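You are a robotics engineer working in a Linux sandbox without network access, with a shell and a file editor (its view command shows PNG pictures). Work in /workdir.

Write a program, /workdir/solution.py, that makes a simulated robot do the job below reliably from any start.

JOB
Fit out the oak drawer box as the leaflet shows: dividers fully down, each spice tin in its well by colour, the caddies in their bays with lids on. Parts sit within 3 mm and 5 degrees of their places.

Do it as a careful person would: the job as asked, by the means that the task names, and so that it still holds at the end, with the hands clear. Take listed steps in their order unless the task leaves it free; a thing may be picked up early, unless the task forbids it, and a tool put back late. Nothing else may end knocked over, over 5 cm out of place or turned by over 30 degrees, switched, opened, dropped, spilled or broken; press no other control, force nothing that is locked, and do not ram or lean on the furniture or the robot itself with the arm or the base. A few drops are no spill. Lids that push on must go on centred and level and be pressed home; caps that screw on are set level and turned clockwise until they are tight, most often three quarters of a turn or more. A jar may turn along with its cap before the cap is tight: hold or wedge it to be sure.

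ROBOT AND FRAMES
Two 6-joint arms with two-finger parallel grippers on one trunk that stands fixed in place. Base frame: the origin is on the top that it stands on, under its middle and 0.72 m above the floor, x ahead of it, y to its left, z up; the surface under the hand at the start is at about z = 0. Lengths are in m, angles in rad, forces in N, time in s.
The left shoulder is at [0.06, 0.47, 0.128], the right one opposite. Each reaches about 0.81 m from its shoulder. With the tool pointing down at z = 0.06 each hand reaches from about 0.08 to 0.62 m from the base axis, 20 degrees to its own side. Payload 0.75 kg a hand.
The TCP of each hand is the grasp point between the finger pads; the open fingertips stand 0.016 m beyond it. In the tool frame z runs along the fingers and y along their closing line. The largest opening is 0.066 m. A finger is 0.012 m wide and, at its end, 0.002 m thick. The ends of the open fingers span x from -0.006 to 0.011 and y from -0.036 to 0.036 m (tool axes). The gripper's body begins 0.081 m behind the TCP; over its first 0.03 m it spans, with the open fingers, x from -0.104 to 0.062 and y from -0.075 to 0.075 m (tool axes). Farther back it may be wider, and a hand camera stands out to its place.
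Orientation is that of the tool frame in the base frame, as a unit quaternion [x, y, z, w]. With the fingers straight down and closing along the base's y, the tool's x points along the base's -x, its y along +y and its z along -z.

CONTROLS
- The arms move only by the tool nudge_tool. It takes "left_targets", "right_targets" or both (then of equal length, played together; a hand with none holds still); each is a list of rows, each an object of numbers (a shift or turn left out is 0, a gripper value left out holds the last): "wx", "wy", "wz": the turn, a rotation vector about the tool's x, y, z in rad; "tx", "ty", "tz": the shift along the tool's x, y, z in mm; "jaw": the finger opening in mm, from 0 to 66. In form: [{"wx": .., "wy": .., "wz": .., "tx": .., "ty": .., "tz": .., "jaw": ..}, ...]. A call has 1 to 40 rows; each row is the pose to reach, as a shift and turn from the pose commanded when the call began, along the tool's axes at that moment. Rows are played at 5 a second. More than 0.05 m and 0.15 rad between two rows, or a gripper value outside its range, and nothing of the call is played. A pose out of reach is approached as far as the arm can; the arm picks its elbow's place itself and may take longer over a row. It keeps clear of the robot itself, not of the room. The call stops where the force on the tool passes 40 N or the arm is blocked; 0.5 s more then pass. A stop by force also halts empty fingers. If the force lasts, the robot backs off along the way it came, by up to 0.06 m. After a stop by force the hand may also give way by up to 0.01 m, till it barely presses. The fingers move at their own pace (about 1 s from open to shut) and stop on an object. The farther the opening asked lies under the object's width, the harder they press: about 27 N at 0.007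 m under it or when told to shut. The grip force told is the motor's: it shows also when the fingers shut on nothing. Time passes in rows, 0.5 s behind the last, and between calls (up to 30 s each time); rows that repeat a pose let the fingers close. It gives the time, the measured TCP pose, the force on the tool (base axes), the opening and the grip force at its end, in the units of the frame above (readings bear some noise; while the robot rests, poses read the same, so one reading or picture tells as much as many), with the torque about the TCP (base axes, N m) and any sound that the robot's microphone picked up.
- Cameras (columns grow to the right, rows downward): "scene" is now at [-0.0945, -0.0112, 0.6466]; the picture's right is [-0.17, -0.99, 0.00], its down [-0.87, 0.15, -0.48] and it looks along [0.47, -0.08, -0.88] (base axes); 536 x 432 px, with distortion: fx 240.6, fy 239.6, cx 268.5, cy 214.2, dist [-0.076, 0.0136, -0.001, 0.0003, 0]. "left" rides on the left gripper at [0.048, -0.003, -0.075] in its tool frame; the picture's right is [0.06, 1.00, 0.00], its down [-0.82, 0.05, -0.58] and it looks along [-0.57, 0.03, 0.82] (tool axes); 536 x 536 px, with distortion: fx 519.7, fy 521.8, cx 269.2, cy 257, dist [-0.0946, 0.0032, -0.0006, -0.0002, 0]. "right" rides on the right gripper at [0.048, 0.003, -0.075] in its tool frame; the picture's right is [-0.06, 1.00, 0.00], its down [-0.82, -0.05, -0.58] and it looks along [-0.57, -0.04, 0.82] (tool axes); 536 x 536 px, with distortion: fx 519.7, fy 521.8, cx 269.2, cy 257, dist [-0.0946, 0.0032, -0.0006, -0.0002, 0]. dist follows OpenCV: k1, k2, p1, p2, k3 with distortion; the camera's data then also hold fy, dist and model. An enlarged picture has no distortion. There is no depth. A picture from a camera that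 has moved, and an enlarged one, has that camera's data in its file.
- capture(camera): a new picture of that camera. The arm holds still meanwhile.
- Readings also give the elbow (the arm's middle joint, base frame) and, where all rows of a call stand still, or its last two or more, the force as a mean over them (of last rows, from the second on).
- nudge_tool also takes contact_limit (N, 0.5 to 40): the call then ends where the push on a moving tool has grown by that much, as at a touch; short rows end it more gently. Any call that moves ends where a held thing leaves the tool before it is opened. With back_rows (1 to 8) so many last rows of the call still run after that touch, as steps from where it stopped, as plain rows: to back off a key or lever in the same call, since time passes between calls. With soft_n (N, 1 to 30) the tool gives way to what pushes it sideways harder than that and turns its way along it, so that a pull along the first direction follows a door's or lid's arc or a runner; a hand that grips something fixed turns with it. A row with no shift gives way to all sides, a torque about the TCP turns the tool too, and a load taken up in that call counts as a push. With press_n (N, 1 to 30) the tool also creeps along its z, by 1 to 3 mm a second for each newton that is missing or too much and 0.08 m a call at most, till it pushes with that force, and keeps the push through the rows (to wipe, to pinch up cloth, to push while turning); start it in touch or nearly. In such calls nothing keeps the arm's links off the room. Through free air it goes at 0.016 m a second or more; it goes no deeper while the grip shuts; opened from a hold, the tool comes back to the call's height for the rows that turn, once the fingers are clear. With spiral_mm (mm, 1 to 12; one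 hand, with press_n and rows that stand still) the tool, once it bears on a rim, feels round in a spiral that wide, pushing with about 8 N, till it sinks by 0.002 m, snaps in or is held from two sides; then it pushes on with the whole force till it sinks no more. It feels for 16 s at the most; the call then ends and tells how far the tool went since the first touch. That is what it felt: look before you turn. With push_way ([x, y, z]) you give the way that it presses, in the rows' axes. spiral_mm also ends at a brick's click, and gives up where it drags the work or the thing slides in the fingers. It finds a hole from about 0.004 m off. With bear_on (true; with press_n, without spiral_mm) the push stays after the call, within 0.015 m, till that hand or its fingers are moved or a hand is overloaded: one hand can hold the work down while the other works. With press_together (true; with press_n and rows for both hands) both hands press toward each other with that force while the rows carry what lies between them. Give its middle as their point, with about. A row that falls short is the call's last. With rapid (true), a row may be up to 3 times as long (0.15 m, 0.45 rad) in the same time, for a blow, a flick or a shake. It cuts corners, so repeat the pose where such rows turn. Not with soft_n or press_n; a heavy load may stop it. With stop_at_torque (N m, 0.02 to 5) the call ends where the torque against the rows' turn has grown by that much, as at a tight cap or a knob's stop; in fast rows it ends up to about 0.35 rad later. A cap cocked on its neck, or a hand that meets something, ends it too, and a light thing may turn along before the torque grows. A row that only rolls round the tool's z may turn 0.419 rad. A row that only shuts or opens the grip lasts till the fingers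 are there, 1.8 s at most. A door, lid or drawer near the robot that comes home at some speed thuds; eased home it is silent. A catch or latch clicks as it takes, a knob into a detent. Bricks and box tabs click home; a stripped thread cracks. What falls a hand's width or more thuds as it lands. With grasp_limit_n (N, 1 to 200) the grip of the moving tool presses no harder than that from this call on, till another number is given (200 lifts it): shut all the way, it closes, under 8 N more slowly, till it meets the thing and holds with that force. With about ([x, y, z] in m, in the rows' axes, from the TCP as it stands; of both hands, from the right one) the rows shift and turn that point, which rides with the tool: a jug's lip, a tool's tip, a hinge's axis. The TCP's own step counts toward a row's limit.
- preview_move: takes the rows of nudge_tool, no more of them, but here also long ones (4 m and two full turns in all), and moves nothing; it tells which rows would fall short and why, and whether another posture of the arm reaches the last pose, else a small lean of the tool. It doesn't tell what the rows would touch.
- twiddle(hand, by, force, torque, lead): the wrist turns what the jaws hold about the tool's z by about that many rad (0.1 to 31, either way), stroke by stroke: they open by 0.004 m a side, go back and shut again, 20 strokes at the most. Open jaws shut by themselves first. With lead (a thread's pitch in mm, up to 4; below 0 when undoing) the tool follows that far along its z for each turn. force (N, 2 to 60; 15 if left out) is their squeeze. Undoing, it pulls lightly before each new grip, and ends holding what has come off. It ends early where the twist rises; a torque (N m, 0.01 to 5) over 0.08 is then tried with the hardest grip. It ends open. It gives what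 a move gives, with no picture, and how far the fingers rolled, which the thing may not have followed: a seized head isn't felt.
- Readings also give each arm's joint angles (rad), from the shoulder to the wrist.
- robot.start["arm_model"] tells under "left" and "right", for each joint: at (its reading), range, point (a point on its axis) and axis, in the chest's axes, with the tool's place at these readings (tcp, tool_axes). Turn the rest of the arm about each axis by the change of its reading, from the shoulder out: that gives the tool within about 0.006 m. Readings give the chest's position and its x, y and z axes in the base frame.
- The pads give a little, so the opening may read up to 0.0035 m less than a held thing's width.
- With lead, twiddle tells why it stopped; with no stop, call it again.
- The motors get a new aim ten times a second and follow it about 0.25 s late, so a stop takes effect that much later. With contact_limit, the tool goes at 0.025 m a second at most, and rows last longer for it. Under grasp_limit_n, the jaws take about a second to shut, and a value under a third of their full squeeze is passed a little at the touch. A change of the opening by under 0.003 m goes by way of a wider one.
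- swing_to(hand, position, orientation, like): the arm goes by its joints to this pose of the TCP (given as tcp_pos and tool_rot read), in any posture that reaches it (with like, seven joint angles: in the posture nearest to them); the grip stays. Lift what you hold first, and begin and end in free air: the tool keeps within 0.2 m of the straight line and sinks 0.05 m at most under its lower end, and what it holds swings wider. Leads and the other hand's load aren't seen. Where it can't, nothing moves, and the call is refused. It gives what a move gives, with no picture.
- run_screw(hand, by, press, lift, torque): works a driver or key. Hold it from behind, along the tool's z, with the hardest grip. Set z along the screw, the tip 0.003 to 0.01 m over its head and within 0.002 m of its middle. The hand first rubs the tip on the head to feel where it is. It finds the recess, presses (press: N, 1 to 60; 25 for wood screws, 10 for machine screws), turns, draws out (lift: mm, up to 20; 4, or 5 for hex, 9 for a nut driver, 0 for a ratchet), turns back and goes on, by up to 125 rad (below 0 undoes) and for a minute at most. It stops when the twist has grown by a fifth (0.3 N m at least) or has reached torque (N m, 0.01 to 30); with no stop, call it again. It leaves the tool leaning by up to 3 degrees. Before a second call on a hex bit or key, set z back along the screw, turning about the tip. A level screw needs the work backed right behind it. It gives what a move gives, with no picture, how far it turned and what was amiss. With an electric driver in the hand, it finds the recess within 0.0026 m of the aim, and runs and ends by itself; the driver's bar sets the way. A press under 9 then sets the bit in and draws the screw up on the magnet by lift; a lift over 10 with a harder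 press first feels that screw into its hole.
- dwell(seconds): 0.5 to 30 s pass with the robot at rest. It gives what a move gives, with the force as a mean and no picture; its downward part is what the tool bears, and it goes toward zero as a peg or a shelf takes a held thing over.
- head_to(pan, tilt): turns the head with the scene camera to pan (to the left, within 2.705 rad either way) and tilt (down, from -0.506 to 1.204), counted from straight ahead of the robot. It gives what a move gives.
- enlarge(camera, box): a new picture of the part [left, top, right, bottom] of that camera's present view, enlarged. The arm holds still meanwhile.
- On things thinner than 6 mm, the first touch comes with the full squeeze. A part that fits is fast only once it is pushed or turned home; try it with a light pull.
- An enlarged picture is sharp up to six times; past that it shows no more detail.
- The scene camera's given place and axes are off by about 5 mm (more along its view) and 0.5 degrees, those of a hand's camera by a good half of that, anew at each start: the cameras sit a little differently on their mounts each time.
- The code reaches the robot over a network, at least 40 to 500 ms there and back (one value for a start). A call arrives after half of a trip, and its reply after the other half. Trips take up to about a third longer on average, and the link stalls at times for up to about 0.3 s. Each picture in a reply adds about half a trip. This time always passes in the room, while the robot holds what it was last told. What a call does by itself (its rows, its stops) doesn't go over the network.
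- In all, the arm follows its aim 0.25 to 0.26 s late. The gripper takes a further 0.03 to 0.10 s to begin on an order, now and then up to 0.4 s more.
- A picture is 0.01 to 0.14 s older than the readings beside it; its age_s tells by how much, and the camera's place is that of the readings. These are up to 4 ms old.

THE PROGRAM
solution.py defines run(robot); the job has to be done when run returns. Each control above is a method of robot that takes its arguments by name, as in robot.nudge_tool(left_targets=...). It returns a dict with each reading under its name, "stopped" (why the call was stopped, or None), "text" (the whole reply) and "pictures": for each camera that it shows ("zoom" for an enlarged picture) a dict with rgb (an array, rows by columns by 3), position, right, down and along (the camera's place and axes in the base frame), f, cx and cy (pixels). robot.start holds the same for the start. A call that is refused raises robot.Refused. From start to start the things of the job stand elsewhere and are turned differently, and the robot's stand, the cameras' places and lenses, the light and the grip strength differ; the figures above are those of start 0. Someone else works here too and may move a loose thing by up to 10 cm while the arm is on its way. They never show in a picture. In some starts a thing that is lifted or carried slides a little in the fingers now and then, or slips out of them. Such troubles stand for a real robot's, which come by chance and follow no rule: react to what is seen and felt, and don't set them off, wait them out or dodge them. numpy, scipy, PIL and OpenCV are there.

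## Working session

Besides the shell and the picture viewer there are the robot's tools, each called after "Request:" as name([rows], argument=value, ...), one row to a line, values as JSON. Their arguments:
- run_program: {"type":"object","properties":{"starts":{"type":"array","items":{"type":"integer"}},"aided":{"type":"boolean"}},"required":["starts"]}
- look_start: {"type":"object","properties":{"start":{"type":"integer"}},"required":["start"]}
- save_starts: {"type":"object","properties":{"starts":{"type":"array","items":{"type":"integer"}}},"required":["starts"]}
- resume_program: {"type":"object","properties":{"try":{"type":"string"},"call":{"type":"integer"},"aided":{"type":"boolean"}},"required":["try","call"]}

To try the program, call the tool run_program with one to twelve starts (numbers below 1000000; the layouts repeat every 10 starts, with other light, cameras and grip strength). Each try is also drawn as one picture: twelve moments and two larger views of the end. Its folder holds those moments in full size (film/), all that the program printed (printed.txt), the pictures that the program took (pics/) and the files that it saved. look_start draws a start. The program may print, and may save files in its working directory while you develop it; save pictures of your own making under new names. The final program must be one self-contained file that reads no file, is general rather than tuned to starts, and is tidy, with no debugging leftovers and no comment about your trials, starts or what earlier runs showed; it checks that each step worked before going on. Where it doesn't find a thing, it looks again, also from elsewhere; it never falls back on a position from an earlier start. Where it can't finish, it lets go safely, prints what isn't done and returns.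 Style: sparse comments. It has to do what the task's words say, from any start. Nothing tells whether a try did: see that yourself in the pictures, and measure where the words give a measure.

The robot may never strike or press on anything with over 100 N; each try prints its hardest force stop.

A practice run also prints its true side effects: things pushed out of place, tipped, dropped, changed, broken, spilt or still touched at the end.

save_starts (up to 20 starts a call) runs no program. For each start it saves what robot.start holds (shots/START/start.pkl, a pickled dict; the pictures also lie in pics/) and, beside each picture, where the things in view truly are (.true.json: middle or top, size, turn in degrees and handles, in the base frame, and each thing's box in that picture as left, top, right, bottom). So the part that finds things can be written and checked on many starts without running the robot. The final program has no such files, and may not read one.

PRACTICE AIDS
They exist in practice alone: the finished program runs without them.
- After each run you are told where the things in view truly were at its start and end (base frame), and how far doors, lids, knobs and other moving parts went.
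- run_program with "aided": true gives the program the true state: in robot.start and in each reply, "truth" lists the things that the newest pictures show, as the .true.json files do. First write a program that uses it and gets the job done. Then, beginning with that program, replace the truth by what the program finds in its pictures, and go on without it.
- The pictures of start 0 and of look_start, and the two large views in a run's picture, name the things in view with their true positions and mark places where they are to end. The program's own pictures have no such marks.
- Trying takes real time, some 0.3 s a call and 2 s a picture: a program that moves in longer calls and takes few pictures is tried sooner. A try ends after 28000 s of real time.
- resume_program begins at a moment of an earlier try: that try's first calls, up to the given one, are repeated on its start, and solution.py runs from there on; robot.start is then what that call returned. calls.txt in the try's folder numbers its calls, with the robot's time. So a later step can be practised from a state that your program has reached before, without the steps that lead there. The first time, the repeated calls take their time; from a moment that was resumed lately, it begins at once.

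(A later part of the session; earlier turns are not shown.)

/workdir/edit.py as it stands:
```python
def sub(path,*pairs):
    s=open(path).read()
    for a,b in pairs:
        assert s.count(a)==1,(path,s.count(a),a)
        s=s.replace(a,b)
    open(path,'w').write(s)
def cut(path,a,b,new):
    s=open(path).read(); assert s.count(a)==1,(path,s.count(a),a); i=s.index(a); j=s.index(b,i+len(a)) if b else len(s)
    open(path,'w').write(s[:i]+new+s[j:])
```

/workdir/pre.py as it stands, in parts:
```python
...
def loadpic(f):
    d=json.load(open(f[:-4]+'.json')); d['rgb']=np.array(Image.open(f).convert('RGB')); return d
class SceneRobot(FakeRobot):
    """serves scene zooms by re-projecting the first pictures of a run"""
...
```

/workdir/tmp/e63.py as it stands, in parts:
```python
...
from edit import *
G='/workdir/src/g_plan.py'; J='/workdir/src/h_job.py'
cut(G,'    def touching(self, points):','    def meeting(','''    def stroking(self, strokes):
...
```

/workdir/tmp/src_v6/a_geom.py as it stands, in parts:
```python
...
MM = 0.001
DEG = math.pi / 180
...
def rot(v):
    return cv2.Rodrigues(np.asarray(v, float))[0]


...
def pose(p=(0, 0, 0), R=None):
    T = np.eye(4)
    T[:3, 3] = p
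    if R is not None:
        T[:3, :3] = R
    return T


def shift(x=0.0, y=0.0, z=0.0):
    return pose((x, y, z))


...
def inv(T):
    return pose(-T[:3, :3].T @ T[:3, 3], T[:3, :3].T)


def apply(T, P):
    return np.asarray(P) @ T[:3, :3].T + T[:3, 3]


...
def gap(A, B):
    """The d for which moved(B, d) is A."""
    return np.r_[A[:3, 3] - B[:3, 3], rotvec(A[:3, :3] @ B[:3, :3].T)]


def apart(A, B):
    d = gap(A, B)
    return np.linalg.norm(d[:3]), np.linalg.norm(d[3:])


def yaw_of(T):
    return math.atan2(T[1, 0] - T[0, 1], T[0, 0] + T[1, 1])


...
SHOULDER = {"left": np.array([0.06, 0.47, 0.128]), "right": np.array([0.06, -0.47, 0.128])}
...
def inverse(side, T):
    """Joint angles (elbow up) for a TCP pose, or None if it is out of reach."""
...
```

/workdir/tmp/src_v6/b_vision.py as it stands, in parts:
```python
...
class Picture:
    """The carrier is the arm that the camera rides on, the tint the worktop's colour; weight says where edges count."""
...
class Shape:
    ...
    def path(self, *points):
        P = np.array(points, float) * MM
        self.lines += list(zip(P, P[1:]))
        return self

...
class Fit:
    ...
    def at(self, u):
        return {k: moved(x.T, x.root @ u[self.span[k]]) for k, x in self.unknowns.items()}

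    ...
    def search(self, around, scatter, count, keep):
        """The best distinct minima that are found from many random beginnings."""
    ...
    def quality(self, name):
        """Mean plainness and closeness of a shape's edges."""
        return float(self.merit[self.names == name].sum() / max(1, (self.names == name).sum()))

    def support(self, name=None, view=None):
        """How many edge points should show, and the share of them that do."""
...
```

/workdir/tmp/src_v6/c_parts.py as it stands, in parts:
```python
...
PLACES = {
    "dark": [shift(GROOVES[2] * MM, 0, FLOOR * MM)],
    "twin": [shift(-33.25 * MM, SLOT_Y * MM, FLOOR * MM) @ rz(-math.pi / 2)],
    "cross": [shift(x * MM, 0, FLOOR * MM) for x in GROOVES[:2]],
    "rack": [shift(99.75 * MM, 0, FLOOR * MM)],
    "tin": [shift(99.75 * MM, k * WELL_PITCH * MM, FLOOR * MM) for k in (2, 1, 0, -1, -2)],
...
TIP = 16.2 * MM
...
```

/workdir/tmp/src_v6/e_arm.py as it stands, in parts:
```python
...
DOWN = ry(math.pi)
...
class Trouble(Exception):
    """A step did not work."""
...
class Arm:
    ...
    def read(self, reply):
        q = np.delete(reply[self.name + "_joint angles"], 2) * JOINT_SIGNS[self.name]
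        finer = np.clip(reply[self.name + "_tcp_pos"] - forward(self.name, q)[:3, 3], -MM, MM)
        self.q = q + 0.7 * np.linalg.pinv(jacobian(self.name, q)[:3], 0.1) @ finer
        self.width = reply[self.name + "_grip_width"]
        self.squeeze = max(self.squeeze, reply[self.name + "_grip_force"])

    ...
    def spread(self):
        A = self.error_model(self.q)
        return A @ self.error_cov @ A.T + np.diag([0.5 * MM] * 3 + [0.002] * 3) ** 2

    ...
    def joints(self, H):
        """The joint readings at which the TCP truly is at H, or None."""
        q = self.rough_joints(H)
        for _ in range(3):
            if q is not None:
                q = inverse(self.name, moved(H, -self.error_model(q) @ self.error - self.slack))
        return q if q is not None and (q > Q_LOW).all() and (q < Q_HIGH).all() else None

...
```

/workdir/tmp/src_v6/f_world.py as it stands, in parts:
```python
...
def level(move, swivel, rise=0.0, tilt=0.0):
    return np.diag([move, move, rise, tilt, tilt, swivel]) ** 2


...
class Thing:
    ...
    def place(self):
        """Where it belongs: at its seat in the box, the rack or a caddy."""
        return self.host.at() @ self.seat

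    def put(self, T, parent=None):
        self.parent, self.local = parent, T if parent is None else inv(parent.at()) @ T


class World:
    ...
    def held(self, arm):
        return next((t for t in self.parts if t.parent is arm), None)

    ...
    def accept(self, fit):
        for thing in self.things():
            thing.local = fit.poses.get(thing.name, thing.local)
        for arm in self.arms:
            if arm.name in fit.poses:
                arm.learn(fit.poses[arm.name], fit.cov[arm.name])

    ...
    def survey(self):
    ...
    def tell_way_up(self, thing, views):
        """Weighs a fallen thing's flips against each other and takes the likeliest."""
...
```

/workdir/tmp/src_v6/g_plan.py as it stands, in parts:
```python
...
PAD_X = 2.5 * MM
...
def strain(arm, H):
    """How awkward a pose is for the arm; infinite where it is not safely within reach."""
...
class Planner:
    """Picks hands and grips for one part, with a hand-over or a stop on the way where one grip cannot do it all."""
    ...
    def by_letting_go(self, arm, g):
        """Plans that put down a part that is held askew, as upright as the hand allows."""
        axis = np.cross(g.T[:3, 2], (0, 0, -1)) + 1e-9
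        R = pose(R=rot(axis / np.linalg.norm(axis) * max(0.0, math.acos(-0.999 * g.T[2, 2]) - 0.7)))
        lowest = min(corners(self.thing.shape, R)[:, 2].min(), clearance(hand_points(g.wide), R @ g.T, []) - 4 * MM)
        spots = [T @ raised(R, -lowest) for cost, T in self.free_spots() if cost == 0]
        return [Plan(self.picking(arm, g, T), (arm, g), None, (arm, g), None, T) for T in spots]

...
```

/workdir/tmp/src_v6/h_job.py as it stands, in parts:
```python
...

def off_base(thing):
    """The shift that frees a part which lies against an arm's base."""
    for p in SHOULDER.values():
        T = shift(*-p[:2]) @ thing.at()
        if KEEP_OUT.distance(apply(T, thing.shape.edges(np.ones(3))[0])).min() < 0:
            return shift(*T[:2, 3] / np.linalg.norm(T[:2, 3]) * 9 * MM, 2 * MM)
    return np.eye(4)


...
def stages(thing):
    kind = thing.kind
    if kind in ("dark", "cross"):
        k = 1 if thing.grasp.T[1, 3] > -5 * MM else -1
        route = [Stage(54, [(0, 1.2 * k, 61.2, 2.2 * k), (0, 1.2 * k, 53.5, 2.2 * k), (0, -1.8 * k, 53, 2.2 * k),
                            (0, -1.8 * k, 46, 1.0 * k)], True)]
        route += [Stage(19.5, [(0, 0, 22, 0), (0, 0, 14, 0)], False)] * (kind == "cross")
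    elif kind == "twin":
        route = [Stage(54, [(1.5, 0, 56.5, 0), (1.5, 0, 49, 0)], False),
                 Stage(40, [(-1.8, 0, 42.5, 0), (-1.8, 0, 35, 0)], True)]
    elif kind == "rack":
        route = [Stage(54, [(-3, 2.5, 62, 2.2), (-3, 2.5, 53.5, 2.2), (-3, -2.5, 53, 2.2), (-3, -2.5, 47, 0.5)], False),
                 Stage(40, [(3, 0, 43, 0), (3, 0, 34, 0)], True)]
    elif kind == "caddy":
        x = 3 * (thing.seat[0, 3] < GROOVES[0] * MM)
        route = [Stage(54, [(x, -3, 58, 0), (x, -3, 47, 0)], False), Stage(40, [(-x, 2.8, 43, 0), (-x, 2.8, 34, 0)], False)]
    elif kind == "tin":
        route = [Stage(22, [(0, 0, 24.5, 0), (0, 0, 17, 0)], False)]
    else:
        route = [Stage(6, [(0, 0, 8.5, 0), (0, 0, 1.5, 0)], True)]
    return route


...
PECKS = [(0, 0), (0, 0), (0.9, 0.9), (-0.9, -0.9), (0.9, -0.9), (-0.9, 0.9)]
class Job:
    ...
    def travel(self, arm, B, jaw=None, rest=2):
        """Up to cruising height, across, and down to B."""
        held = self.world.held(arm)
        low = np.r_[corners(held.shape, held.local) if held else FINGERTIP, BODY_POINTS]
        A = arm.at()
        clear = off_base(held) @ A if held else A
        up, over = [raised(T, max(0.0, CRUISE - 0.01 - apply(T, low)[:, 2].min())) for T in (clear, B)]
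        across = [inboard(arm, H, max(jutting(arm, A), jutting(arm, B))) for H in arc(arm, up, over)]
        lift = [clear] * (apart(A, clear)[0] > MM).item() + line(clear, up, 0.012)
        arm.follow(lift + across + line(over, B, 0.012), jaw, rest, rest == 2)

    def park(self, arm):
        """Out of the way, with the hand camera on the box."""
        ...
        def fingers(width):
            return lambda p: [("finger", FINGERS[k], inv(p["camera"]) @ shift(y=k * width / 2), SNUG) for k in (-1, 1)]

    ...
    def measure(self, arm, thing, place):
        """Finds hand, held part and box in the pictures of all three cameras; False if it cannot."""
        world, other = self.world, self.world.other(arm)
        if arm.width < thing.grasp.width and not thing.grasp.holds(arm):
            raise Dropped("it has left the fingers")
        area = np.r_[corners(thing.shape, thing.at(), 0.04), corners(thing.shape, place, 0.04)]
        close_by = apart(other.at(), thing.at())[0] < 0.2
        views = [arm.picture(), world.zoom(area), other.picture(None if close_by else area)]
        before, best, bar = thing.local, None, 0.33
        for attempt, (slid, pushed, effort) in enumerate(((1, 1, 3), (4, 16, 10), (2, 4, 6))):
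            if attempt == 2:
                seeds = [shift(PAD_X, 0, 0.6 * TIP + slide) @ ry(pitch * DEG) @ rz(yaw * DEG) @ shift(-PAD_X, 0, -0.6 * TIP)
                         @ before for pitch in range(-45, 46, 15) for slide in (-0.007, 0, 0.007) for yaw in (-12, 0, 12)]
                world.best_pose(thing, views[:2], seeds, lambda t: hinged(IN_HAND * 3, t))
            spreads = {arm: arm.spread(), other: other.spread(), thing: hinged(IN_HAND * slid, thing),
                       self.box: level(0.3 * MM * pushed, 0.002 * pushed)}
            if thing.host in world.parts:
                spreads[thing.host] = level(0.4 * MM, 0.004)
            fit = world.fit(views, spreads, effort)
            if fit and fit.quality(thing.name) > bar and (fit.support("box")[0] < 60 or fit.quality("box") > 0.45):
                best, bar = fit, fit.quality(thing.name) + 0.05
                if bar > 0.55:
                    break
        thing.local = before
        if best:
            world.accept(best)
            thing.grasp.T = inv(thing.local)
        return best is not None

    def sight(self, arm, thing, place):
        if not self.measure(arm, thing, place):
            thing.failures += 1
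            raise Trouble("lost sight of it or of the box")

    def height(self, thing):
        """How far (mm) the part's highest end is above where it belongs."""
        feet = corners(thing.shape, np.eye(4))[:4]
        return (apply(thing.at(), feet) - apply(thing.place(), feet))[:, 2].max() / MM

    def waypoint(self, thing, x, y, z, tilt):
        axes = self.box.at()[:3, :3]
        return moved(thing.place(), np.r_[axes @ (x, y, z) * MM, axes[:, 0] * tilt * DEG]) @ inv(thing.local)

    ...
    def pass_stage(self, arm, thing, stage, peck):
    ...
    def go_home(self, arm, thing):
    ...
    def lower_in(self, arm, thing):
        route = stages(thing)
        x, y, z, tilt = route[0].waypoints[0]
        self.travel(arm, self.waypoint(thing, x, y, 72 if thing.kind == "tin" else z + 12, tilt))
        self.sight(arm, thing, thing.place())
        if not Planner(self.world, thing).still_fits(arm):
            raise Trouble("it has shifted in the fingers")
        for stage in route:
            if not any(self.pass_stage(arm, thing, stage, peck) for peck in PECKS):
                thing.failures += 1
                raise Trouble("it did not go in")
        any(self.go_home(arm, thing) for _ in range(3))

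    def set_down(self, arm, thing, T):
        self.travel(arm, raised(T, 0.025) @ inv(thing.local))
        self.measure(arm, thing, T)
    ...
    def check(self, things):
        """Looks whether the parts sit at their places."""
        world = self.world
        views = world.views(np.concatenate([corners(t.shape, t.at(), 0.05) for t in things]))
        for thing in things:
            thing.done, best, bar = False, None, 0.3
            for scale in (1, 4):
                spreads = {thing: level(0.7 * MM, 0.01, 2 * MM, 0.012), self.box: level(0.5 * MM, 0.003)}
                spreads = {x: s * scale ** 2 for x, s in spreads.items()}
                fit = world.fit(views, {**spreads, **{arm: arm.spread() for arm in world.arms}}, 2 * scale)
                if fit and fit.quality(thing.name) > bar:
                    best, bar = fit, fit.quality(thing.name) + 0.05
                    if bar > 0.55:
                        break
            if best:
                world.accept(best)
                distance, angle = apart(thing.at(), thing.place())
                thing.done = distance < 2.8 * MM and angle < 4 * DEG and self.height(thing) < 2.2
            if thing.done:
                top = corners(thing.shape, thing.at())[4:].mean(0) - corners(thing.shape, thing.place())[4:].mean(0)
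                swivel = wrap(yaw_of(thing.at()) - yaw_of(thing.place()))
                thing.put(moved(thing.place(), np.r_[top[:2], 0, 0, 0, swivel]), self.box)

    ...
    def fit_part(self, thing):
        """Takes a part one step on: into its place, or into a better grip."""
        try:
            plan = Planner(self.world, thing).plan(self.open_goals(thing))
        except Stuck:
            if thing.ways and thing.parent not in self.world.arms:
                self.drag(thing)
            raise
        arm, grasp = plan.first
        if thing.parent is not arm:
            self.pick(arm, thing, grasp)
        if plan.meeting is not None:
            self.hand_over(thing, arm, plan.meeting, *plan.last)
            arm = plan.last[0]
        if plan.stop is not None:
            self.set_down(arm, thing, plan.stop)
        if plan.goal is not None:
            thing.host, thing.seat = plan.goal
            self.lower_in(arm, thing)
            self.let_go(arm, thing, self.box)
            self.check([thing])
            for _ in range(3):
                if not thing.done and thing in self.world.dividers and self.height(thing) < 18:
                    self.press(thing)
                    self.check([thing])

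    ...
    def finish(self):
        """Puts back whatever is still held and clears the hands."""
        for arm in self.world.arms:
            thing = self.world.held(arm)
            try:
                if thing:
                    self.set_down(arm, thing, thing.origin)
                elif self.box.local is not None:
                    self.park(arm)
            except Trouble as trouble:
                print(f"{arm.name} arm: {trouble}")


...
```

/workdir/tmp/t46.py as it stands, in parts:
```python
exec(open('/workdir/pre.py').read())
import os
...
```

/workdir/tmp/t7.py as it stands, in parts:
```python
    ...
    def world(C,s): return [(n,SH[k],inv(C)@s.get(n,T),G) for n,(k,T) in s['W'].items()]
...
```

View /workdir/tmp/a.png

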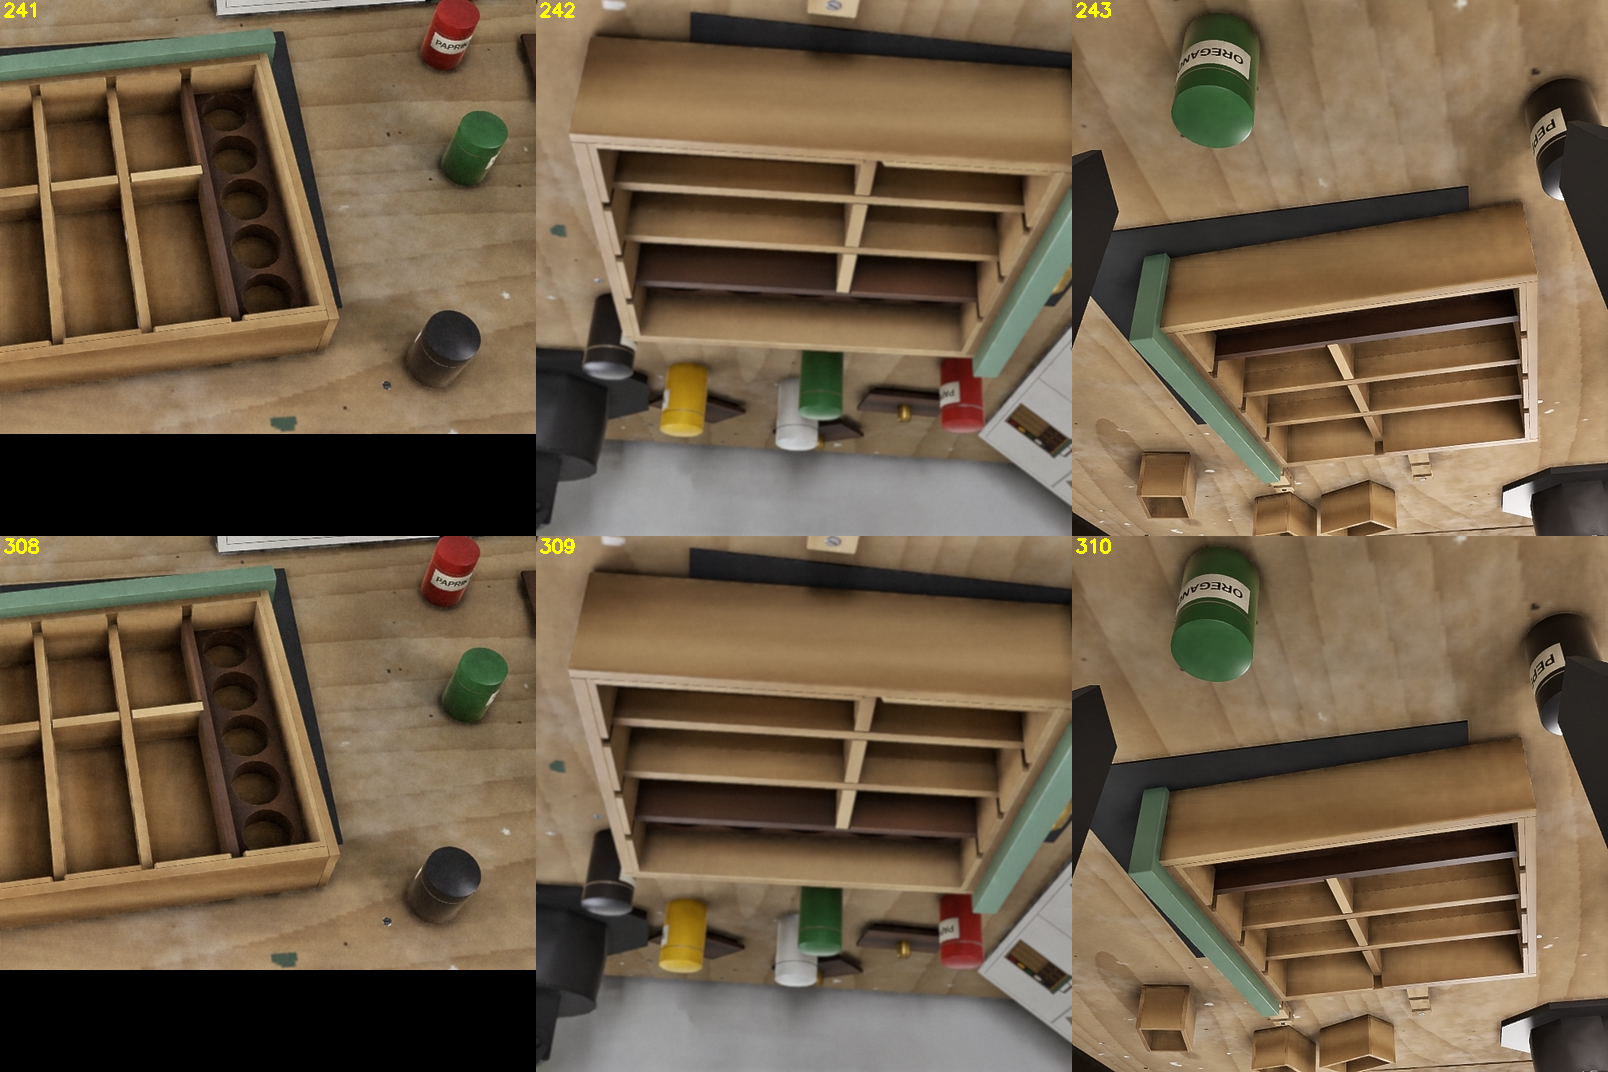

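```bash
cd /workdir && cat > tmp/ck.py <<'EOF'
import glob,re,sys,collections,numpy as np
np.set_printoptions(precision=1,suppress=True,linewidth=200)
D=collections.defaultdict(list)
for f in sorted(sum((glob.glob(f'runs/{int(a):03d}_*/log.txt') for a in sys.argv[1:]),[])):
    for l in open(f):
        m=re.search(r'CHECK (.*?) (True|False) off\((.*?)\)\((.*?)\)',l)
        if m:
            n=m.group(1); k='tin' if 'tin' in n else n.split()[0]; v=np.array((m.group(3)+' '+m.group(4)).split(),float)
            if m.group(2)=='False' or np.linalg.norm(v[:3])>2.1: print(f.split('/')[1],l.strip())
            if m.group(2)=='True': D[k].append(v)
for k,v in D.items(): v=np.array(v); print(k,len(v),'mean',v.mean(0),'sd',v.std(0),'max',np.abs(v).max(0))
EOF
python tmp/ck.py 19 20 21 22 23 24 25; sed -n 150,363p src/b_vision.py
```

```text
019_start44 462   CHECK caddy 3 True off(1.8 1.3 0.0)(0.0 0.0 -0.2) est-true(-0.1 0.9 0.0)
024_start84 229   CHECK cross divider 2 False off(0.6 -1.2 5.6)(-2.6 -0.5 -0.0) est-true(-0.0 0.2 -0.4)
024_start84 237   CHECK cross divider 2 False off(0.7 -1.2 0.4)(-1.0 -1.3 -0.4) est-true(-0.2 -0.3 0.4)
025_start91 184   CHECK twin divider False off(5.8 0.2 20.6)(0.4 -12.2 -0.3) est-true(0.8 0.5 0.0)
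025_start91 326   CHECK twin divider False off(-6.9 0.6 5.6)(0.5 1.8 0.3)
025_start91 336   CHECK twin divider False off(-6.9 0.6 5.6)(0.5 1.8 0.3) est-true(-10.0 0.6 -14.4)
025_start91 345   CHECK twin divider False off(-5.3 1.7 5.8)(0.5 -2.2 0.1) est-true(-9.8 1.7 -14.3)
025_start91 473   CHECK twin divider False off(6.2 0.3 20.6)(0.5 -12.0 -0.2) est-true(0.3 0.4 0.1)
dark 31 mean [ 0.1  0.4  0.   0.   0.  -0. ] sd [0.4 0.4 0.  0.  0.  0.1] max [1.  1.6 0.  0.  0.  0.2]
twin 29 mean [ 0.1 -0.   0.   0.   0.   0. ] sd [0.5 0.4 0.  0.  0.  0.2] max [1.  0.7 0.  0.  0.  0.2]
cross 55 mean [0.1 0.1 0.  0.  0.  0. ] sd [0.3 0.8 0.  0.  0.  0.1] max [0.6 2.1 0.  0.  0.  0.3]
rack 26 mean [-0.1  0.1  0.   0.   0.  -0. ] sd [0.7 0.6 0.  0.  0.  0.2] max [1.7 1.1 0.  0.  0.  0.4]
tin 204 mean [-0.1 -0.   0.   0.   0.   0. ] sd [0.6 0.6 0.  0.  0.  0.3] max [1.7 1.5 0.  0.  0.  0.7]
caddy 58 mean [ 0.1 -0.2  0.   0.   0.  -0. ] sd [0.9 0.7 0.  0.  0.  0.2] max [1.8 1.7 0.  0.  0.  0.7]
lid 118 mean [-0.2  0.   0.   0.   0.   0. ] sd [0.6 0.5 0.  0.  0.  0.2] max [1.6 1.5 0.  0.  0.  0.6]
            hidden |= (t0 < t1) & (np.hypot(eye[0] + t * d[:, 0], eye[1] + t * d[:, 1]) < r + grow)
        return hidden

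    def distance(self, P):
        """Distance of points from the solid, below zero inside it."""
        out = np.full(len(P), 9.0)
        for lo, hi in self.blocks:
            e = np.maximum(lo - P, P - hi)
            d = np.linalg.norm(np.maximum(e, 0), axis=1) + np.minimum(e.max(1), 0)
            for y, r in self.holes:
                d = np.maximum(d, r - np.hypot(P[:, 0], P[:, 1] - y))
            out = np.minimum(out, d)
        for planes in self.wedges:
            out = np.minimum(out, (P @ planes[:, :3].T + planes[:, 3]).max(1))
        for r, z0, z1 in self.rods:
            e = np.c_[np.hypot(P[:, 0], P[:, 1]) - r, np.maximum(z0 - P[:, 2], P[:, 2] - z1)]
            out = np.minimum(out, np.linalg.norm(np.maximum(e, 0), axis=1) + np.minimum(e.max(1), 0))
        return out


def corners(shape, T, margin=0.0):
    P = shape.edges(np.ones(3))[0]
    lo, hi = np.minimum(P.min(0), 0) - margin, P.max(0) + margin
    return apply(T, [(x, y, z) for z in (lo[2], hi[2]) for x in (lo[0], hi[0]) for y in (lo[1], hi[1])])


def unhidden(P, solids):
    """Which points of the camera's frame lie behind none of the (shape, pose, growth) solids."""
    free = np.ones(len(P), bool)
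    for shape, T, grow in solids:
        back = inv(T)
        free[free] = ~shape.hides(back[:3, 3], apply(back, P[free]), grow)
    return free


def visible_edges(picture, shape, T, solids, spacing):
    """Edge points of a shape at pose T in the camera's frame, about `spacing` pixels apart."""
    P, along, tag = shape.edges(inv(T)[:3, 3])
    C = apply(T, P)
    uv = picture.project(C)
    keep = np.flatnonzero(picture.inside(uv) & (C[:, 2] > 0.02))
    step = picture.project(apply(T, P[keep] + along[keep] * MM)) - uv[keep]
    length = np.maximum(np.linalg.norm(step, axis=1), 1e-9)
    pick = np.flatnonzero(np.diff(np.floor(np.cumsum(length) / spacing + 0.5), prepend=0) > 0)
    pick = pick[unhidden(C[keep[pick]], solids)]
    return P[keep[pick]], uv[keep[pick]], step[pick] / length[pick, None], tag[keep[pick]]


def edge_table(picture, uv, tangent, reach):
    """For each point and each pixel across its edge: where the nearest picture edge is, and how plain."""
    normal = np.c_[-tangent[:, 1], tangent[:, 0]]
    s = np.arange(-reach - 3, reach + 4)
    line = uv[:, None] + normal[:, None] * s[None, :, None]
    strips = [sample(picture.log, line + tangent[:, None] * k) for k in (-4.5, -2.7, -0.9, 0.9, 2.7, 4.5)]
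    a, b = [(p[:, 2:] - p[:, :-2]) / 3 for p in (sum(strips[:3]), sum(strips[3:]))]
    a, b = [g + 1.5 * (g - g.mean(-1, keepdims=True)) for g in (a, b)]
    g = np.sqrt(np.maximum((a * b).mean(-1), 0)) * picture.inside(line[:, 1:-1], 2)
    left, mid, right = g[:, :-2], g[:, 1:-1], g[:, 2:]
    floor = max(0.012, 2.0 * float(np.median(np.sqrt(((a - b) ** 2).mean(-1)))) / 2)
    nearby = cv2.dilate(mid, np.ones((1, 7), np.uint8))
    peak = (mid > left) & (mid >= right) & (mid > floor) & (mid > 0.35 * nearby)
    at = s[2:-2] + 0.5 * (left - right) / np.minimum(left - 2 * mid + right, -1e-9)
    plain = peak * (mid - floor) / (np.abs(mid - floor) + 0.05) * sample(picture.weight, line[:, 2:-2])
    n = peak.shape[1]
    index = np.arange(n)
    before = np.maximum.accumulate(np.where(peak, index, -9 * n), 1)
    after = np.minimum.accumulate(np.where(peak, index, 9 * n)[:, ::-1], 1)[:, ::-1]
    rows = np.arange(len(uv))[:, None]
    pull = [plain[rows, np.clip(k, 0, n - 1)] * (np.abs(k) < n) / (1.0 + (index - k) ** 2) for k in (before, after)]
    near = np.clip(np.where(pull[0] >= pull[1], before, after), 0, n - 1)
    return normal, np.where(peak, at, 0)[rows, near], plain[rows, near]


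class Unknown:
    """A pose with a Gaussian prior on the d of moved(): six deviations or a covariance."""

    def __init__(self, T, spread):
        self.T = T
        spread = np.asarray(spread, float)
        w, V = np.linalg.eigh(spread if spread.ndim == 2 else np.diag(spread ** 2))
        self.root = V[:, w > 1e-13] * np.sqrt(w[w > 1e-13])


class Fit:
    """Finds the unknown poses that lay the shapes' edges on the pictures' edges.

    views holds (picture, layout); layout(poses) gives for every solid in the picture
    (name, shape, pose in the camera's frame, growth). Solids without a name only hide others.
    """

    POINT_WEIGHT = 0.5

    def __init__(self, unknowns, views):
        self.unknowns, self.views = unknowns, views
        ends = np.cumsum([0] + [x.root.shape[1] for x in unknowns.values()])
        self.span = {k: slice(a, b) for k, a, b in zip(unknowns, ends, ends[1:])}
        self.size = ends[-1]
        self.rng = np.random.default_rng(0)

    def at(self, u):
        return {k: moved(x.T, x.root @ u[self.span[k]]) for k, x in self.unknowns.items()}

    def linearise(self, u, spacing, reach=None):
        """Edge points at u, how they move across their edges with u, and the picture edges near them."""
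        step = 1e-3
        states = [self.at(u)] + [self.at(u + step * e) for e in np.eye(self.size)]
        groups = []
        for number, (picture, layout) in enumerate(self.views):
            layouts = [layout(s) for s in states]
            solids = [item[1:] for item in layouts[0]]
            found = []
            for i, (name, shape, T, _) in enumerate(layouts[0]):
                if name is None or all(np.array_equal(other[i][2], T) for other in layouts[1:]):
                    continue
                P, uv, tangent, tag = visible_edges(picture, shape, T, solids, spacing)
                if len(P):
                    flow = np.stack([picture.project(apply(other[i][2], P)) - uv for other in layouts[1:]], 1)
                    J = (flow[..., 1] * tangent[:, :1] - flow[..., 0] * tangent[:, 1:]) / step
                    found.append((uv, tangent, J, np.full(len(P), name, object), tag, np.full(len(P), number)))
            if found:
                groups.append((picture, [np.concatenate(x) for x in zip(*found)]))
        if not groups:
            return False
        self.uv, _, self.J, self.names, self.tags, self.view = [
            np.concatenate(x) for x in zip(*[g[1] for g in groups])]
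        self.reach = reach or int(np.clip(3 * np.percentile(np.linalg.norm(self.J, axis=1), 90), 8, 110))
        self.normal, self.edge_at, self.plain = [
            np.concatenate(x) for x in zip(*[edge_table(p, g[0], g[1], self.reach) for p, g in groups])]
        self.origin = u
        return True

    def match(self, U, width):
        d = (U - self.origin) @ self.J.T
        k = np.clip(np.rint(d).astype(int) + self.reach + 1, 0, self.edge_at.shape[1] - 1)
        k += np.arange(len(self.J)) * self.edge_at.shape[1]
        miss = self.edge_at.ravel()[k] - d
        return miss, self.plain.ravel()[k], 1 / (1 + (miss / width) ** 2)

    def descend(self, U, widths):
        pairs = (self.J[:, :, None] * self.J[:, None, :]).reshape(len(self.J), -1)
        for width in widths:
            miss, plain, close = self.match(U, width)
            w = 2 * self.POINT_WEIGHT * plain * close ** 2 / width ** 2
            self.curvature = (w @ pairs).reshape(-1, self.size, self.size) + np.eye(self.size)
            U = U + np.linalg.solve(self.curvature, ((w * miss) @ self.J - U)[..., None])[..., 0]
        _, plain, close = self.match(U, widths[-1])
        return U, self.POINT_WEIGHT * (plain * close).sum(1) - 0.5 * (U ** 2).sum(1)

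    def search(self, around, scatter, count, keep):
        """The best distinct minima that are found from many random beginnings."""
        if not self.linearise(around, 12):
            return []
        U = around + self.rng.normal(size=(count * 8, self.size)) * scatter * self.rng.uniform(0.3, 1.3, (count * 8, 1))
        wide = max(2.5, self.reach / 12)
        _, plain, close = self.match(U, wide)
        U = np.r_[around[None], U[np.argsort(-(plain * close).sum(1))[:count]]]
        U, score = self.descend(U, np.geomspace(1.5 * wide, 1.5, 8))
        best = []
        for u in U[np.argsort(-score)]:
            if all(np.percentile(np.abs(self.J @ (u - b)), 95) > 3 for b in best):
                best.append(u)
                if len(best) == keep:
                    break
        return best

    def polish(self, u, widths):
        if not self.linearise(u, 8, 8):
            return u, -np.inf
        U, score = self.descend(u[None], widths)
        return U[0], score[0]

    def shake(self, u):
        """Looks for a better minimum along the directions that few edges pin down."""
        if not self.linearise(u, 8, 16):
            return u
        self.descend(u[None], (1.2,))
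        w, V = np.linalg.eigh(self.curvature[0])
        steps = [k * V[:, i] / math.sqrt(w[i]) for i in range(self.size) for k in (-2.5, -1.2, 1.2, 2.5) if w[i] < 6]
        steps += list(2 * (self.rng.normal(size=(40, self.size)) / np.sqrt(w)) @ V.T)
        U, score = self.descend(u + np.array([0 * u] + steps), (2.5, 2, 1.5, 1.2, 1.2))
        return U[score.argmax()]

    def solve(self, effort=1):
        """Sets poses, covariance and per-point agreement; False if nothing is in view."""
        seeds = [np.zeros(self.size)]
        if effort:
            seeds = self.search(seeds[0], 1.0, 60 * effort, 3)
        if effort > 1:
            seeds = [v for u in seeds for v in self.search(u, 0.5, 60, 2)]
        if not seeds:
            return False
        u = max((self.polish(u, (3, 2, 1.5, 1.2)) for u in seeds), key=lambda x: x[1])[0]
        self.u, self.score = self.polish(self.shake(u) if effort > 1 else u, (1.5, 1.2, 1.0, 1.0))
        if not np.isfinite(self.score):
            return False
        self.poses = self.at(self.u)
        cov = np.linalg.inv(self.curvature[0])
        self.cov = {k: x.root @ cov[self.span[k], self.span[k]] @ x.root.T for k, x in self.unknowns.items()}
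        miss, plain, close = [x[0] for x in self.match(self.u[None], 1.0)]
        self.agrees, self.merit = (np.abs(miss) < 1.6) & (plain > 0.1), plain * close
        return True

    def quality(self, name):
        """Mean plainness and closeness of a shape's edges."""
        return float(self.merit[self.names == name].sum() / max(1, (self.names == name).sum()))

    def support(self, name=None, view=None):
        """How many edge points should show, and the share of them that do."""
        pick = np.ones(len(self.J), bool)
        if name is not None:
            pick &= self.names == name
        if view is not None:
            pick &= self.view == view
        return int(pick.sum()), float(self.agrees[pick].mean()) if pick.any() else 0.0
```

```bash
cd /workdir && export OMP_NUM_THREADS=1; cat > tmp/t50.py <<'EOF'
exec(open('/workdir/pre.py').read())
np.set_printoptions(precision=1,suppress=True,linewidth=200)
j=Job(SceneRobot('026_start102')); w=j.world; w.survey()
print(w.box.at()[:3,3]*1e3,yaw_of(w.box.at())/DEG,gap(w.head_fix,np.eye(4))*1e3)
for t,seat in zip(w.dividers+[w.rack],PLACES['dark']+PLACES['twin']+PLACES['cross']+PLACES['rack']):
    t.host,t.seat=w.box,seat; t.put(t.place(),w.box); t.done=t is not w.rack
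for a in w.arms: a.q=inverse(a.name,shift(.24,.47*a.outward,.27)@DOWN)
for n in (241,308,373,374,375,376):
    f=glob.glob(f'runs/026_start102/pics/{n}_zoom.png')
    if not f: continue
    p=Picture(loadpic(f[0])); 
    if p.cam[2,3]<.5: continue
    p.cam=w.head_fix@p.cam; p.tint=w.tint
    for sp in (level(0.7*MM,0.01,2*MM,0.012),level(0.7*MM,0.01,2*MM,0.012)*16,level(0.7*MM,0.005)):
        fit=w.fit([p],{w.rack:sp,w.box:level(0.5*MM,0.003)},2)
        d=gap(fit.poses['rack'],w.rack.seat); print(n,d[:3]*1e3,d[3:]/DEG,fit.support('rack'),round(fit.quality('rack'),2),round(fit.quality('box'),2),round(fit.score,1))
EOF
python tmp/t50.py; grep -h -B1 "CHECK rack" runs/02[0-4]*/log.txt | grep fit | cut -c1-110
```

```text
[283.9 -13.8   2. ] -86.59953916710727 [-0.3 -0.8 -5.  -1.2  0.4 -0. ]
241 [-1.2  0.7  0.4] [ 0.  -0.3  0.1] (155, 0.7935483870967742) 0.54 0.64 269.3
241 [-1.6  2.3 -1.7] [0.4 1.4 0.2] (113, 0.8141592920353983) 0.53 0.64 259.3
241 [-1.1  0.9  0. ] [0.  0.  0.1] (157, 0.8343949044585988) 0.54 0.64 269.9
308 [-1.4  0.9  0.4] [-0.  -0.4  0. ] (156, 0.8910256410256411) 0.6 0.64 274.0
308 [-0.8  2.4 -2.4] [-0.1  1.4 -0.6] (106, 0.8773584905660378) 0.55 0.64 261.1
308 [-1.5  1.2  0. ] [0. 0. 0.] (154, 0.8636363636363636) 0.6 0.63 272.9
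373 [-0.5  0.2 -0. ] [ 0.2 -0.1  0.1] (138, 0.7536231884057971) 0.51 0.64 267.6
373 [-1.3  1.7 -1.8] [0.5 2.1 0.2] (112, 0.7767857142857143) 0.5 0.64 259.9
373 [-0.3  0.2  0. ] [ 0.   0.  -0.1] (156, 0.75) 0.51 0.64 271.5
 241    fit 46 rack(-1.0 0.7 -0.2)(0.3 0.5 0.1)[126:87 52:29 80:88 q52] box(-0.1 -0.0)(0.0)[375:92 456:95 402:
 216    fit 45 rack(-0.2 0.8 -0.8)(0.1 0.4 0.1)[118:92 71:79 53:72 q60] box(0.0 0.0)(-0.0)[376:89 497:95 440:9
 223    fit 44 rack(-0.3 0.0 -0.2)(-0.2 0.5 0.0)[136:85 112:95 123:96 q66] box(-0.2 -0.2)(-0.1)[412:96 363:94 
 237    fit 47 rack(0.0 0.0 -0.5)(0.1 -0.8 -0.1)[122:69 41:95 76:83 q56] box(-0.0 0.0)(0.0)[373:95 499:96 362:
 240    fit 49 rack(-0.7 0.0 0.4)(-0.1 0.5 -0.1)[133:92 66:92 69:97 q69] box(0.0 0.0)(-0.0)[394:97 440:94 392:
 232    fit 45 rack(-0.5 -0.4 0.4)(-0.1 0.8 -0.0)[96:88 111:96 120:98 q68] box(0.1 -0.1)(-0.0)[413:94 364:94 4
 222    fit 44 rack(0.3 -0.2 -0.3)(0.1 -0.5 0.1)[123:90 70:79 58:98 q66] box(-0.0 0.0)(-0.0)[385:92 545:90 459
 239    fit 45 rack(0.7 -0.3 -0.1)(0.1 0.9 0.0)[132:88 59:51 73:89 q62] box(-0.2 0.1)(-0.0)[387:95 461:97 389:
 237    fit 46 rack(-0.0 -0.2 0.5)(-0.1 -0.0 0.0)[148:80 73:64 55:65 q51] box(-0.2 0.1)(-0.0)[388:94 472:97 42
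 327    fit 76 rack(-0.7 -0.2 0.3)(0.1 0.2 -0.0)[161:91 95:87 141:47 q47] box(-0.2 -0.1)(-0.0)[333:97 324:98 3
 236    fit 51 rack(-0.2 -0.4 -0.3)(-0.1 0.6 0.3)[167:94 103:93 159:96 q62] box(-0.2 0.0)(-0.0)[414:97 500:92 
 245    fit 48 rack(0.9 0.7 0.4)(0.1 1.4 -0.0)[123:80 41:100 72:90 q64] box(-0.1 0.0)(-0.0)[389:93 463:96 383:
 218    fit 47 rack(-0.7 0.1 0.2)(-0.1 0.1 -0.0)[146:85 68:84 20:80 q60] box(-0.2 -0.1)(-0.0)[383:96 509:96 43
 229    fit 47 rack(0.0 -0.5 -0.0)(-0.1 -0.1 -0.0)[121:84 72:85 55:82 q60] box(-0.1 0.1)(0.0)[391:92 474:91 44
 297    fit 57 rack(-0.1 -0.1 -0.4)(0.1 1.0 -0.1)[126:94 98:94 127:94 q68] box(-0.1 0.0)(-0.0)[361:98 324:99 3
 259    fit 69 rack(-0.5 0.6 0.2)(-0.1 0.5 -0.2)[104:90 110:98 122:98 q70] box(0.1 -0.1)(-0.1)[415:87 367:94 4
 231    fit 47 rack(0.3 -0.4 -0.4)(0.0 -0.3 0.1)[123:82 58:93 73:86 q61] box(-0.0 0.1)(-0.0)[375:91 493:95 373
 231    fit 47 rack(-0.3 -0.5 -0.2)(-0.2 1.0 -0.4)[121:64 59:98 70:64 q52] box(0.0 -0.0)(0.0)[389:93 463:98 39
 237    fit 52 rack(-0.3 0.4 0.2)(0.1 -0.1 -0.2)[116:91 108:94 136:90 q64] box(-0.1 0.1)(-0.0)[414:92 504:94 3
 228    fit 50 rack(-0.2 0.1 -0.1)(0.1 0.3 -0.1)[118:82 69:54 56:89 q51] box(-0.0 0.1)(-0.0)[392:94 548:95 454
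```

```bash
cd /workdir && export OMP_NUM_THREADS=1; cat > tmp/e1.py <<'EOF'
import sys; sys.path.insert(0,'/workdir')
from edit import *
J='/workdir/src/h_job.py'; P='/workdir/src/g_plan.py'
cut(J,'''        for thing in things:
            thing.done, best, bar = False, None, 0.3''','''            if best:
                world.accept(best)
                distance''','''        for thing in things:
            thing.done, felt, best, bar = False, thing.at(), None, 0.33
            for T, move, rise in ((thing.place(), 1, 0), (felt, 1, 1), (felt, 4, 4)):
                if move == 1 or bar < 0.55:
                    thing.put(T, self.box)
                    spreads = {thing: level(0.8 * MM * move, 0.01 * move, 2 * MM * rise, 0.012 * rise),
                               self.box: level(0.5 * MM * move, 0.003 * move)}
                    fit = world.fit(views, {**spreads, **{arm: arm.spread() for arm in world.arms}}, 2 * move)
                    if fit and fit.quality(thing.name) > bar:
                        best, bar = fit, fit.quality(thing.name) + 0.04
''')
sub(J,('''[(1.5, 0, 56.5, 0), (1.5, 0, 49, 0)], False)''','''[(1.5, 0, 56.5, 0), (1.5, 0, 49, 0)], True)'''),
('''        for stage in route:
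            if not any(self.pass_stage(arm, thing, stage, peck) for peck in PECKS):
                thing.failures += 1
                raise Trouble("it did not go in")
        any(self.go_home(arm, thing) for _ in range(3))
''','''        for stage in route:
            if not any(self.pass_stage(arm, thing, stage, peck) or self.wedged(thing) for peck in PECKS):
                thing.failures += 1
                for way in thing.ways[:1]:
                    way[1] -= 8
                raise Trouble("it did not go in")
        any(self.wedged(thing) or self.go_home(arm, thing) for _ in range(3))
'''),
('''    def waypoint(self''','''    def wedged(self, thing):
        """Whether a divider has canted in its grooves; pushing on would only turn it in the fingers."""
        low_enough = self.height(thing) < (36 if thing.kind == "twin" else 44)
        return thing in self.world.dividers and low_enough and abs(thing.at()[2, 1]) > 2 * DEG

    def waypoint(self'''),
('''            for _ in range(3):
                if not thing.done and thing in self.world.dividers and self.height(thing) < 18:''',
'''            for _ in range(3):
                if not thing.done and thing in self.world.dividers and self.height(thing) < (38 if thing.kind == "twin" else 48):'''),
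('''        across = [inboard''','''        if arm.joints(up) is None:
            up = next((H for H in (leaned(arm, up, a * DEG) for a in range(4, 30, 4)) if strain(arm, H) < math.inf), up)
        across = [inboard'''),
('''def off_base(thing):''','''def leaned(arm, H, angle):
    """H, turned about the fingertips so that the wrist comes nearer to the shoulder."""
    tip = apply(H, (PAD_X, 0, TIP))
    axis = np.cross(tip - SHOULDER[arm.name], (0, 0, 1))
    return pose(tip, rot(axis / np.linalg.norm(axis) * angle)) @ pose(-tip) @ H


def off_base(thing):'''),
('''        if best:
            world.accept(best)
            thing.grasp.T = inv(thing.local)
        return best is not None

    def sight(self, arm, thing, place):
        if not self.measure(arm, thing, place):
            thing.failures += 1
            raise Trouble("lost sight of it or of the box")
''','''        if best:
            world.accept(best)
            thing.grasp.T = inv(thing.local)
        return best and views

    def sight(self, arm, thing, place):
        views, seen = self.measure(arm, thing, place), thing.local
        if not views:
            thing.failures += 1
            raise Trouble("lost sight of it or of the box")
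        if thing.ways and thing in self.world.dividers:
            self.world.tell_way_up(thing, views)
            if apart(thing.local, seen)[1] > 1:
                thing.grasp.T, thing.origin = inv(thing.local), thing.origin @ inv(seen) @ thing.local
                raise Trouble("it is held another way up")
            thing.local = seen
'''),
('''in the pictures of all three cameras; False if it cannot."""''','''in new pictures of all three cameras; gives these, or None if it cannot."""'''),
)
cut(J,'''        """Puts back whatever''','''

def run''','''        """Puts down whatever is still held and clears the hands."""
        for arm in self.world.arms * 3:
            thing = self.world.held(arm)
            try:
                if thing:
                    plans = Planner(self.world, thing).by_letting_go(arm, thing.grasp)
                    self.set_down(arm, thing, min(plans, key=lambda p: p.cost).stop)
                elif self.box.local is not None:
                    self.park(arm)
            except Exception as trouble:
                print(f"{arm.name} arm: {trouble}")
''')
EOF
python tmp/e1.py; cat tmp/t31.py; cat tmp/t45.py
```

```text
exec(open('/workdir/pre.py').read())
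import os
def gs(hold):
    a,g=hold; tip=apply(g.T,[PAD_X,0,TIP])*1e3; return f"{a.name[0].upper()}({tip[0]:.0f},{tip[1]:.0f},{tip[2]:.0f}|{math.degrees(math.asin(g.T[2,0])):.0f})"
def setup(s):
    L=pickle.load(open(f'runs/007_start{s}/log.pkl','rb')); j=Job(FakeRobot()); w=j.world; w.head=Picture(L['scene'])
    for t in L['truth']:
        k=kind_of(t['name']); c=[x for x in [w.box]+w.parts if x.local is None and x.kind==k and (k!='tin' or x.colour in t['name'])]
        if c: c[0].put(tpose(t))
    for a in w.arms: a.squeeze=float(os.environ.get('SQ',30)); a.side_limit=max(.65,max(t.at()[1,3]*a.outward for t in w.things())+.08)
    w.stand.put(w.dividers[0].at()@shift(-.06,0,-.006)); return j,w
rng=np.random.default_rng(int(sys.argv[1]))
def dry(j,arm,B):
    rows=[]; arm.play=lambda P,J:rows.extend(P); arm.swing=lambda T:None
    A=arm.at(); j.travel(arm,B); arm.q=arm.joints(B); Q=np.array([inverse(arm.name,T) for T in [A]+rows])
    st=np.array([apart(a,b) for a,b in zip(rows,rows[1:])]).max(0)
    return '' if st[0]<.05 and st[1]<.15 and np.abs(np.diff(Q,axis=0)).max()<.3 else f'!{st[1]:.2f},{np.abs(np.diff(Q,axis=0)).max():.2f}'
for s in range(20+int(sys.argv[1]),30,2):
  o=[]
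  for kind in os.environ.get('K','caddy caddy tin div').split():
    j,w=setup(s); t={'caddy':w.caddies[rng.integers(3)],'tin':w.tins[rng.integers(5)],'div':w.dividers[rng.integers(4)]}[kind]
    for x in w.parts[:w.parts.index(t)]:
        if x.local is not None: x.host,x.seat=j.open_goals(x)[0]; x.put(x.place(),w.box); x.done=True
    for a in w.arms: a.q=a.joints(shift(.24,SHOULDER[a.name][1],.27)@DOWN); a.command=a.at()
    t.origin=t.at(); t.ways=[[F,0] for F in flips(t.kind)]; mode=rng.choice(['side']*4+['end','down']) if kind=='caddy' else 'side'
    while True:
        R={'side':ry(rng.choice([-1,1])*math.pi/2),'end':rx(math.pi/2),'down':ry(math.pi)}[mode]
        T=shift(*t.origin[:2,3]+rng.normal(size=2)*(.04 if kind!='div' else .12))@rz(rng.uniform(0,6.3))@resting(t.shape,R)
        if w.overlap(t,T)==0 and T[0,3]>0.03: break
    t.put(T); line_=f"{t.name[:3]}-{mode}{np.rint(T[:2,3]*100).astype(int)}:"; t0=time.time()
    for _ in range(4):
        try:
            P=Planner(w,t).plan(j.open_goals(t)); arm,g=P.first
            if t.parent is not arm:
                line_+=dry(j,arm,before_grip(t.at(),g,.075)); arm.q=arm.joints(t.at()@g.T); t.origin=t.at(); t.parent,t.local,t.grasp=arm,inv(g.T),g
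            line_+=f" {arm.name[0]}{g.width*1e3:.0f}"
            if P.meeting is not None:
                line_+=dry(j,arm,P.meeting@g.T); arm,g=P.last; line_+='>'+gs(P.last)+dry(j,arm,homeward(arm,P.meeting@g.T@shift(z=-.05),.12)); arm.q=arm.joints(P.meeting@g.T); t.parent,t.local,t.grasp=arm,inv(g.T),g
            line_+=f"/{P.cost:.0f}"
            if P.stop is not None: line_+=dry(j,arm,P.stop@g.T)+('U' if upright(P.stop) else 'S'); t.put(P.stop); t.stops+=1
            if P.goal is not None: line_+=dry(j,arm,raised(P.goal[0].at()@P.goal[1]@g.T,.07))+' OK'; break
        except Trouble as e: line_+=' FAIL '+str(e)[:12]; break
    o.append(line_+f' {time.time()-t0:.0f}s')
  print(s,' | '.join(o),flush=True)
exec(open('/workdir/pre.py').read())
import os
def gs(hold):
    a,g=hold; tip=apply(g.T,[PAD_X,0,TIP])*1e3; return f"{a.name[0].upper()}({tip[0]:.0f},{tip[1]:.0f},{tip[2]:.0f}|{math.degrees(math.asin(g.T[2,0])):.0f})"
def setup(s):
    L=pickle.load(open(f'runs/007_start{s}/log.pkl','rb')); j=Job(FakeRobot()); w=j.world; w.head=Picture(L['scene'])
    for t in L['truth']:
        k=kind_of(t['name']); c=[x for x in [w.box]+w.parts if x.local is None and x.kind==k and (k!='tin' or x.colour in t['name'])]
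        if c: c[0].put(tpose(t))
    for a in w.arms: a.squeeze=float(os.environ.get('SQ',30)); a.side_limit=max(.65,max(t.at()[1,3]*a.outward for t in w.things())+.08)
    w.stand.put(w.dividers[0].at()@shift(-.06,0,-.006)); return j,w
rng=np.random.default_rng(int(sys.argv[1]))
def dry(j,arm,B):
    rows=[]; arm.play=lambda P,J:rows.extend(P); arm.swing=lambda T:None
    A=arm.at(); j.travel(arm,B); arm.q=arm.joints(B); Q=np.array([inverse(arm.name,T) for T in [A]+rows])
    st=np.array([apart(a,b) for a,b in zip(rows,rows[1:])]).max(0)
    return '' if st[0]<.05 and st[1]<.15 and np.abs(np.diff(Q,axis=0)).max()<.3 else f'!{st[1]:.2f},{np.abs(np.diff(Q,axis=0)).max():.2f}'
for s in range(20+int(sys.argv[1]),30,2):
  o=[]
  for kind in os.environ.get('K','div div div').split():
    j,w=setup(s); t={'caddy':w.caddies[rng.integers(3)],'tin':w.tins[rng.integers(5)],'div':w.dividers[rng.integers(4)]}[kind]
    for x in w.parts[:w.parts.index(t)]:
        if x.local is not None: x.host,x.seat=j.open_goals(x)[0]; x.put(x.place(),w.box); x.done=True
    for a in w.arms: a.q=a.joints(shift(.24,SHOULDER[a.name][1],.27)@DOWN); a.command=a.at()
    t.origin=t.at(); t.ways=[[F,0] for F in flips(t.kind)]; mode=rng.choice(['side']*4+['end','down']) if kind=='caddy' else 'side'
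    while True:
        R=ry(rng.choice([-1,1])*math.pi/2); z=rng.choice([0,.018]); mode='%.0f'%(z*1e3)
        T=t.origin@shift(rng.normal()*.035+.01,rng.normal()*.01,z-.006)@rz(rng.normal()*.1)@resting(t.shape,R)
        x=(inv(w.stand.at())@T)[0,3]
        if w.overlap(t,T)==0 and (z==0 or abs(x)<.08): break
    t.put(T); line_=f"{t.name[:3]}-{mode}{np.rint(T[:2,3]*100).astype(int)}:"; t0=time.time()
    for _ in range(4):
        try:
            P=Planner(w,t).plan(j.open_goals(t)); arm,g=P.first
            if t.parent is not arm:
                line_+=dry(j,arm,before_grip(t.at(),g,.075)); arm.q=arm.joints(t.at()@g.T); t.origin=t.at(); t.parent,t.local,t.grasp=arm,inv(g.T),g
            line_+=f" {arm.name[0]}{g.width*1e3:.0f}"
            if P.meeting is not None:
                line_+=dry(j,arm,P.meeting@g.T); arm,g=P.last; line_+='>'+gs(P.last)+dry(j,arm,homeward(arm,P.meeting@g.T@shift(z=-.05),.12)); arm.q=arm.joints(P.meeting@g.T); t.parent,t.local,t.grasp=arm,inv(g.T),g
            line_+=f"/{P.cost:.0f}"
            if P.stop is not None: line_+=dry(j,arm,P.stop@g.T)+('U' if upright(P.stop) else 'S'); t.put(P.stop); t.stops+=1
            if P.goal is not None: line_+=dry(j,arm,raised(P.goal[0].at()@P.goal[1]@g.T,.07))+' OK'; break
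        except Stuck as e:
            try: a,H,way=Planner(w,t).stroking(Planner(w,t).drags()); t.put(pose(way)@t.at()); line_+=' drag'+str(np.rint(way[:2]*1e3))
            except Stuck as e: line_+=' FAIL '+str(e); break
        except Trouble as e: line_+=' FAIL '+str(e)[:12]; break
    o.append(line_+f' {time.time()-t0:.0f}s')
  print(s,' | '.join(o),flush=True)
```

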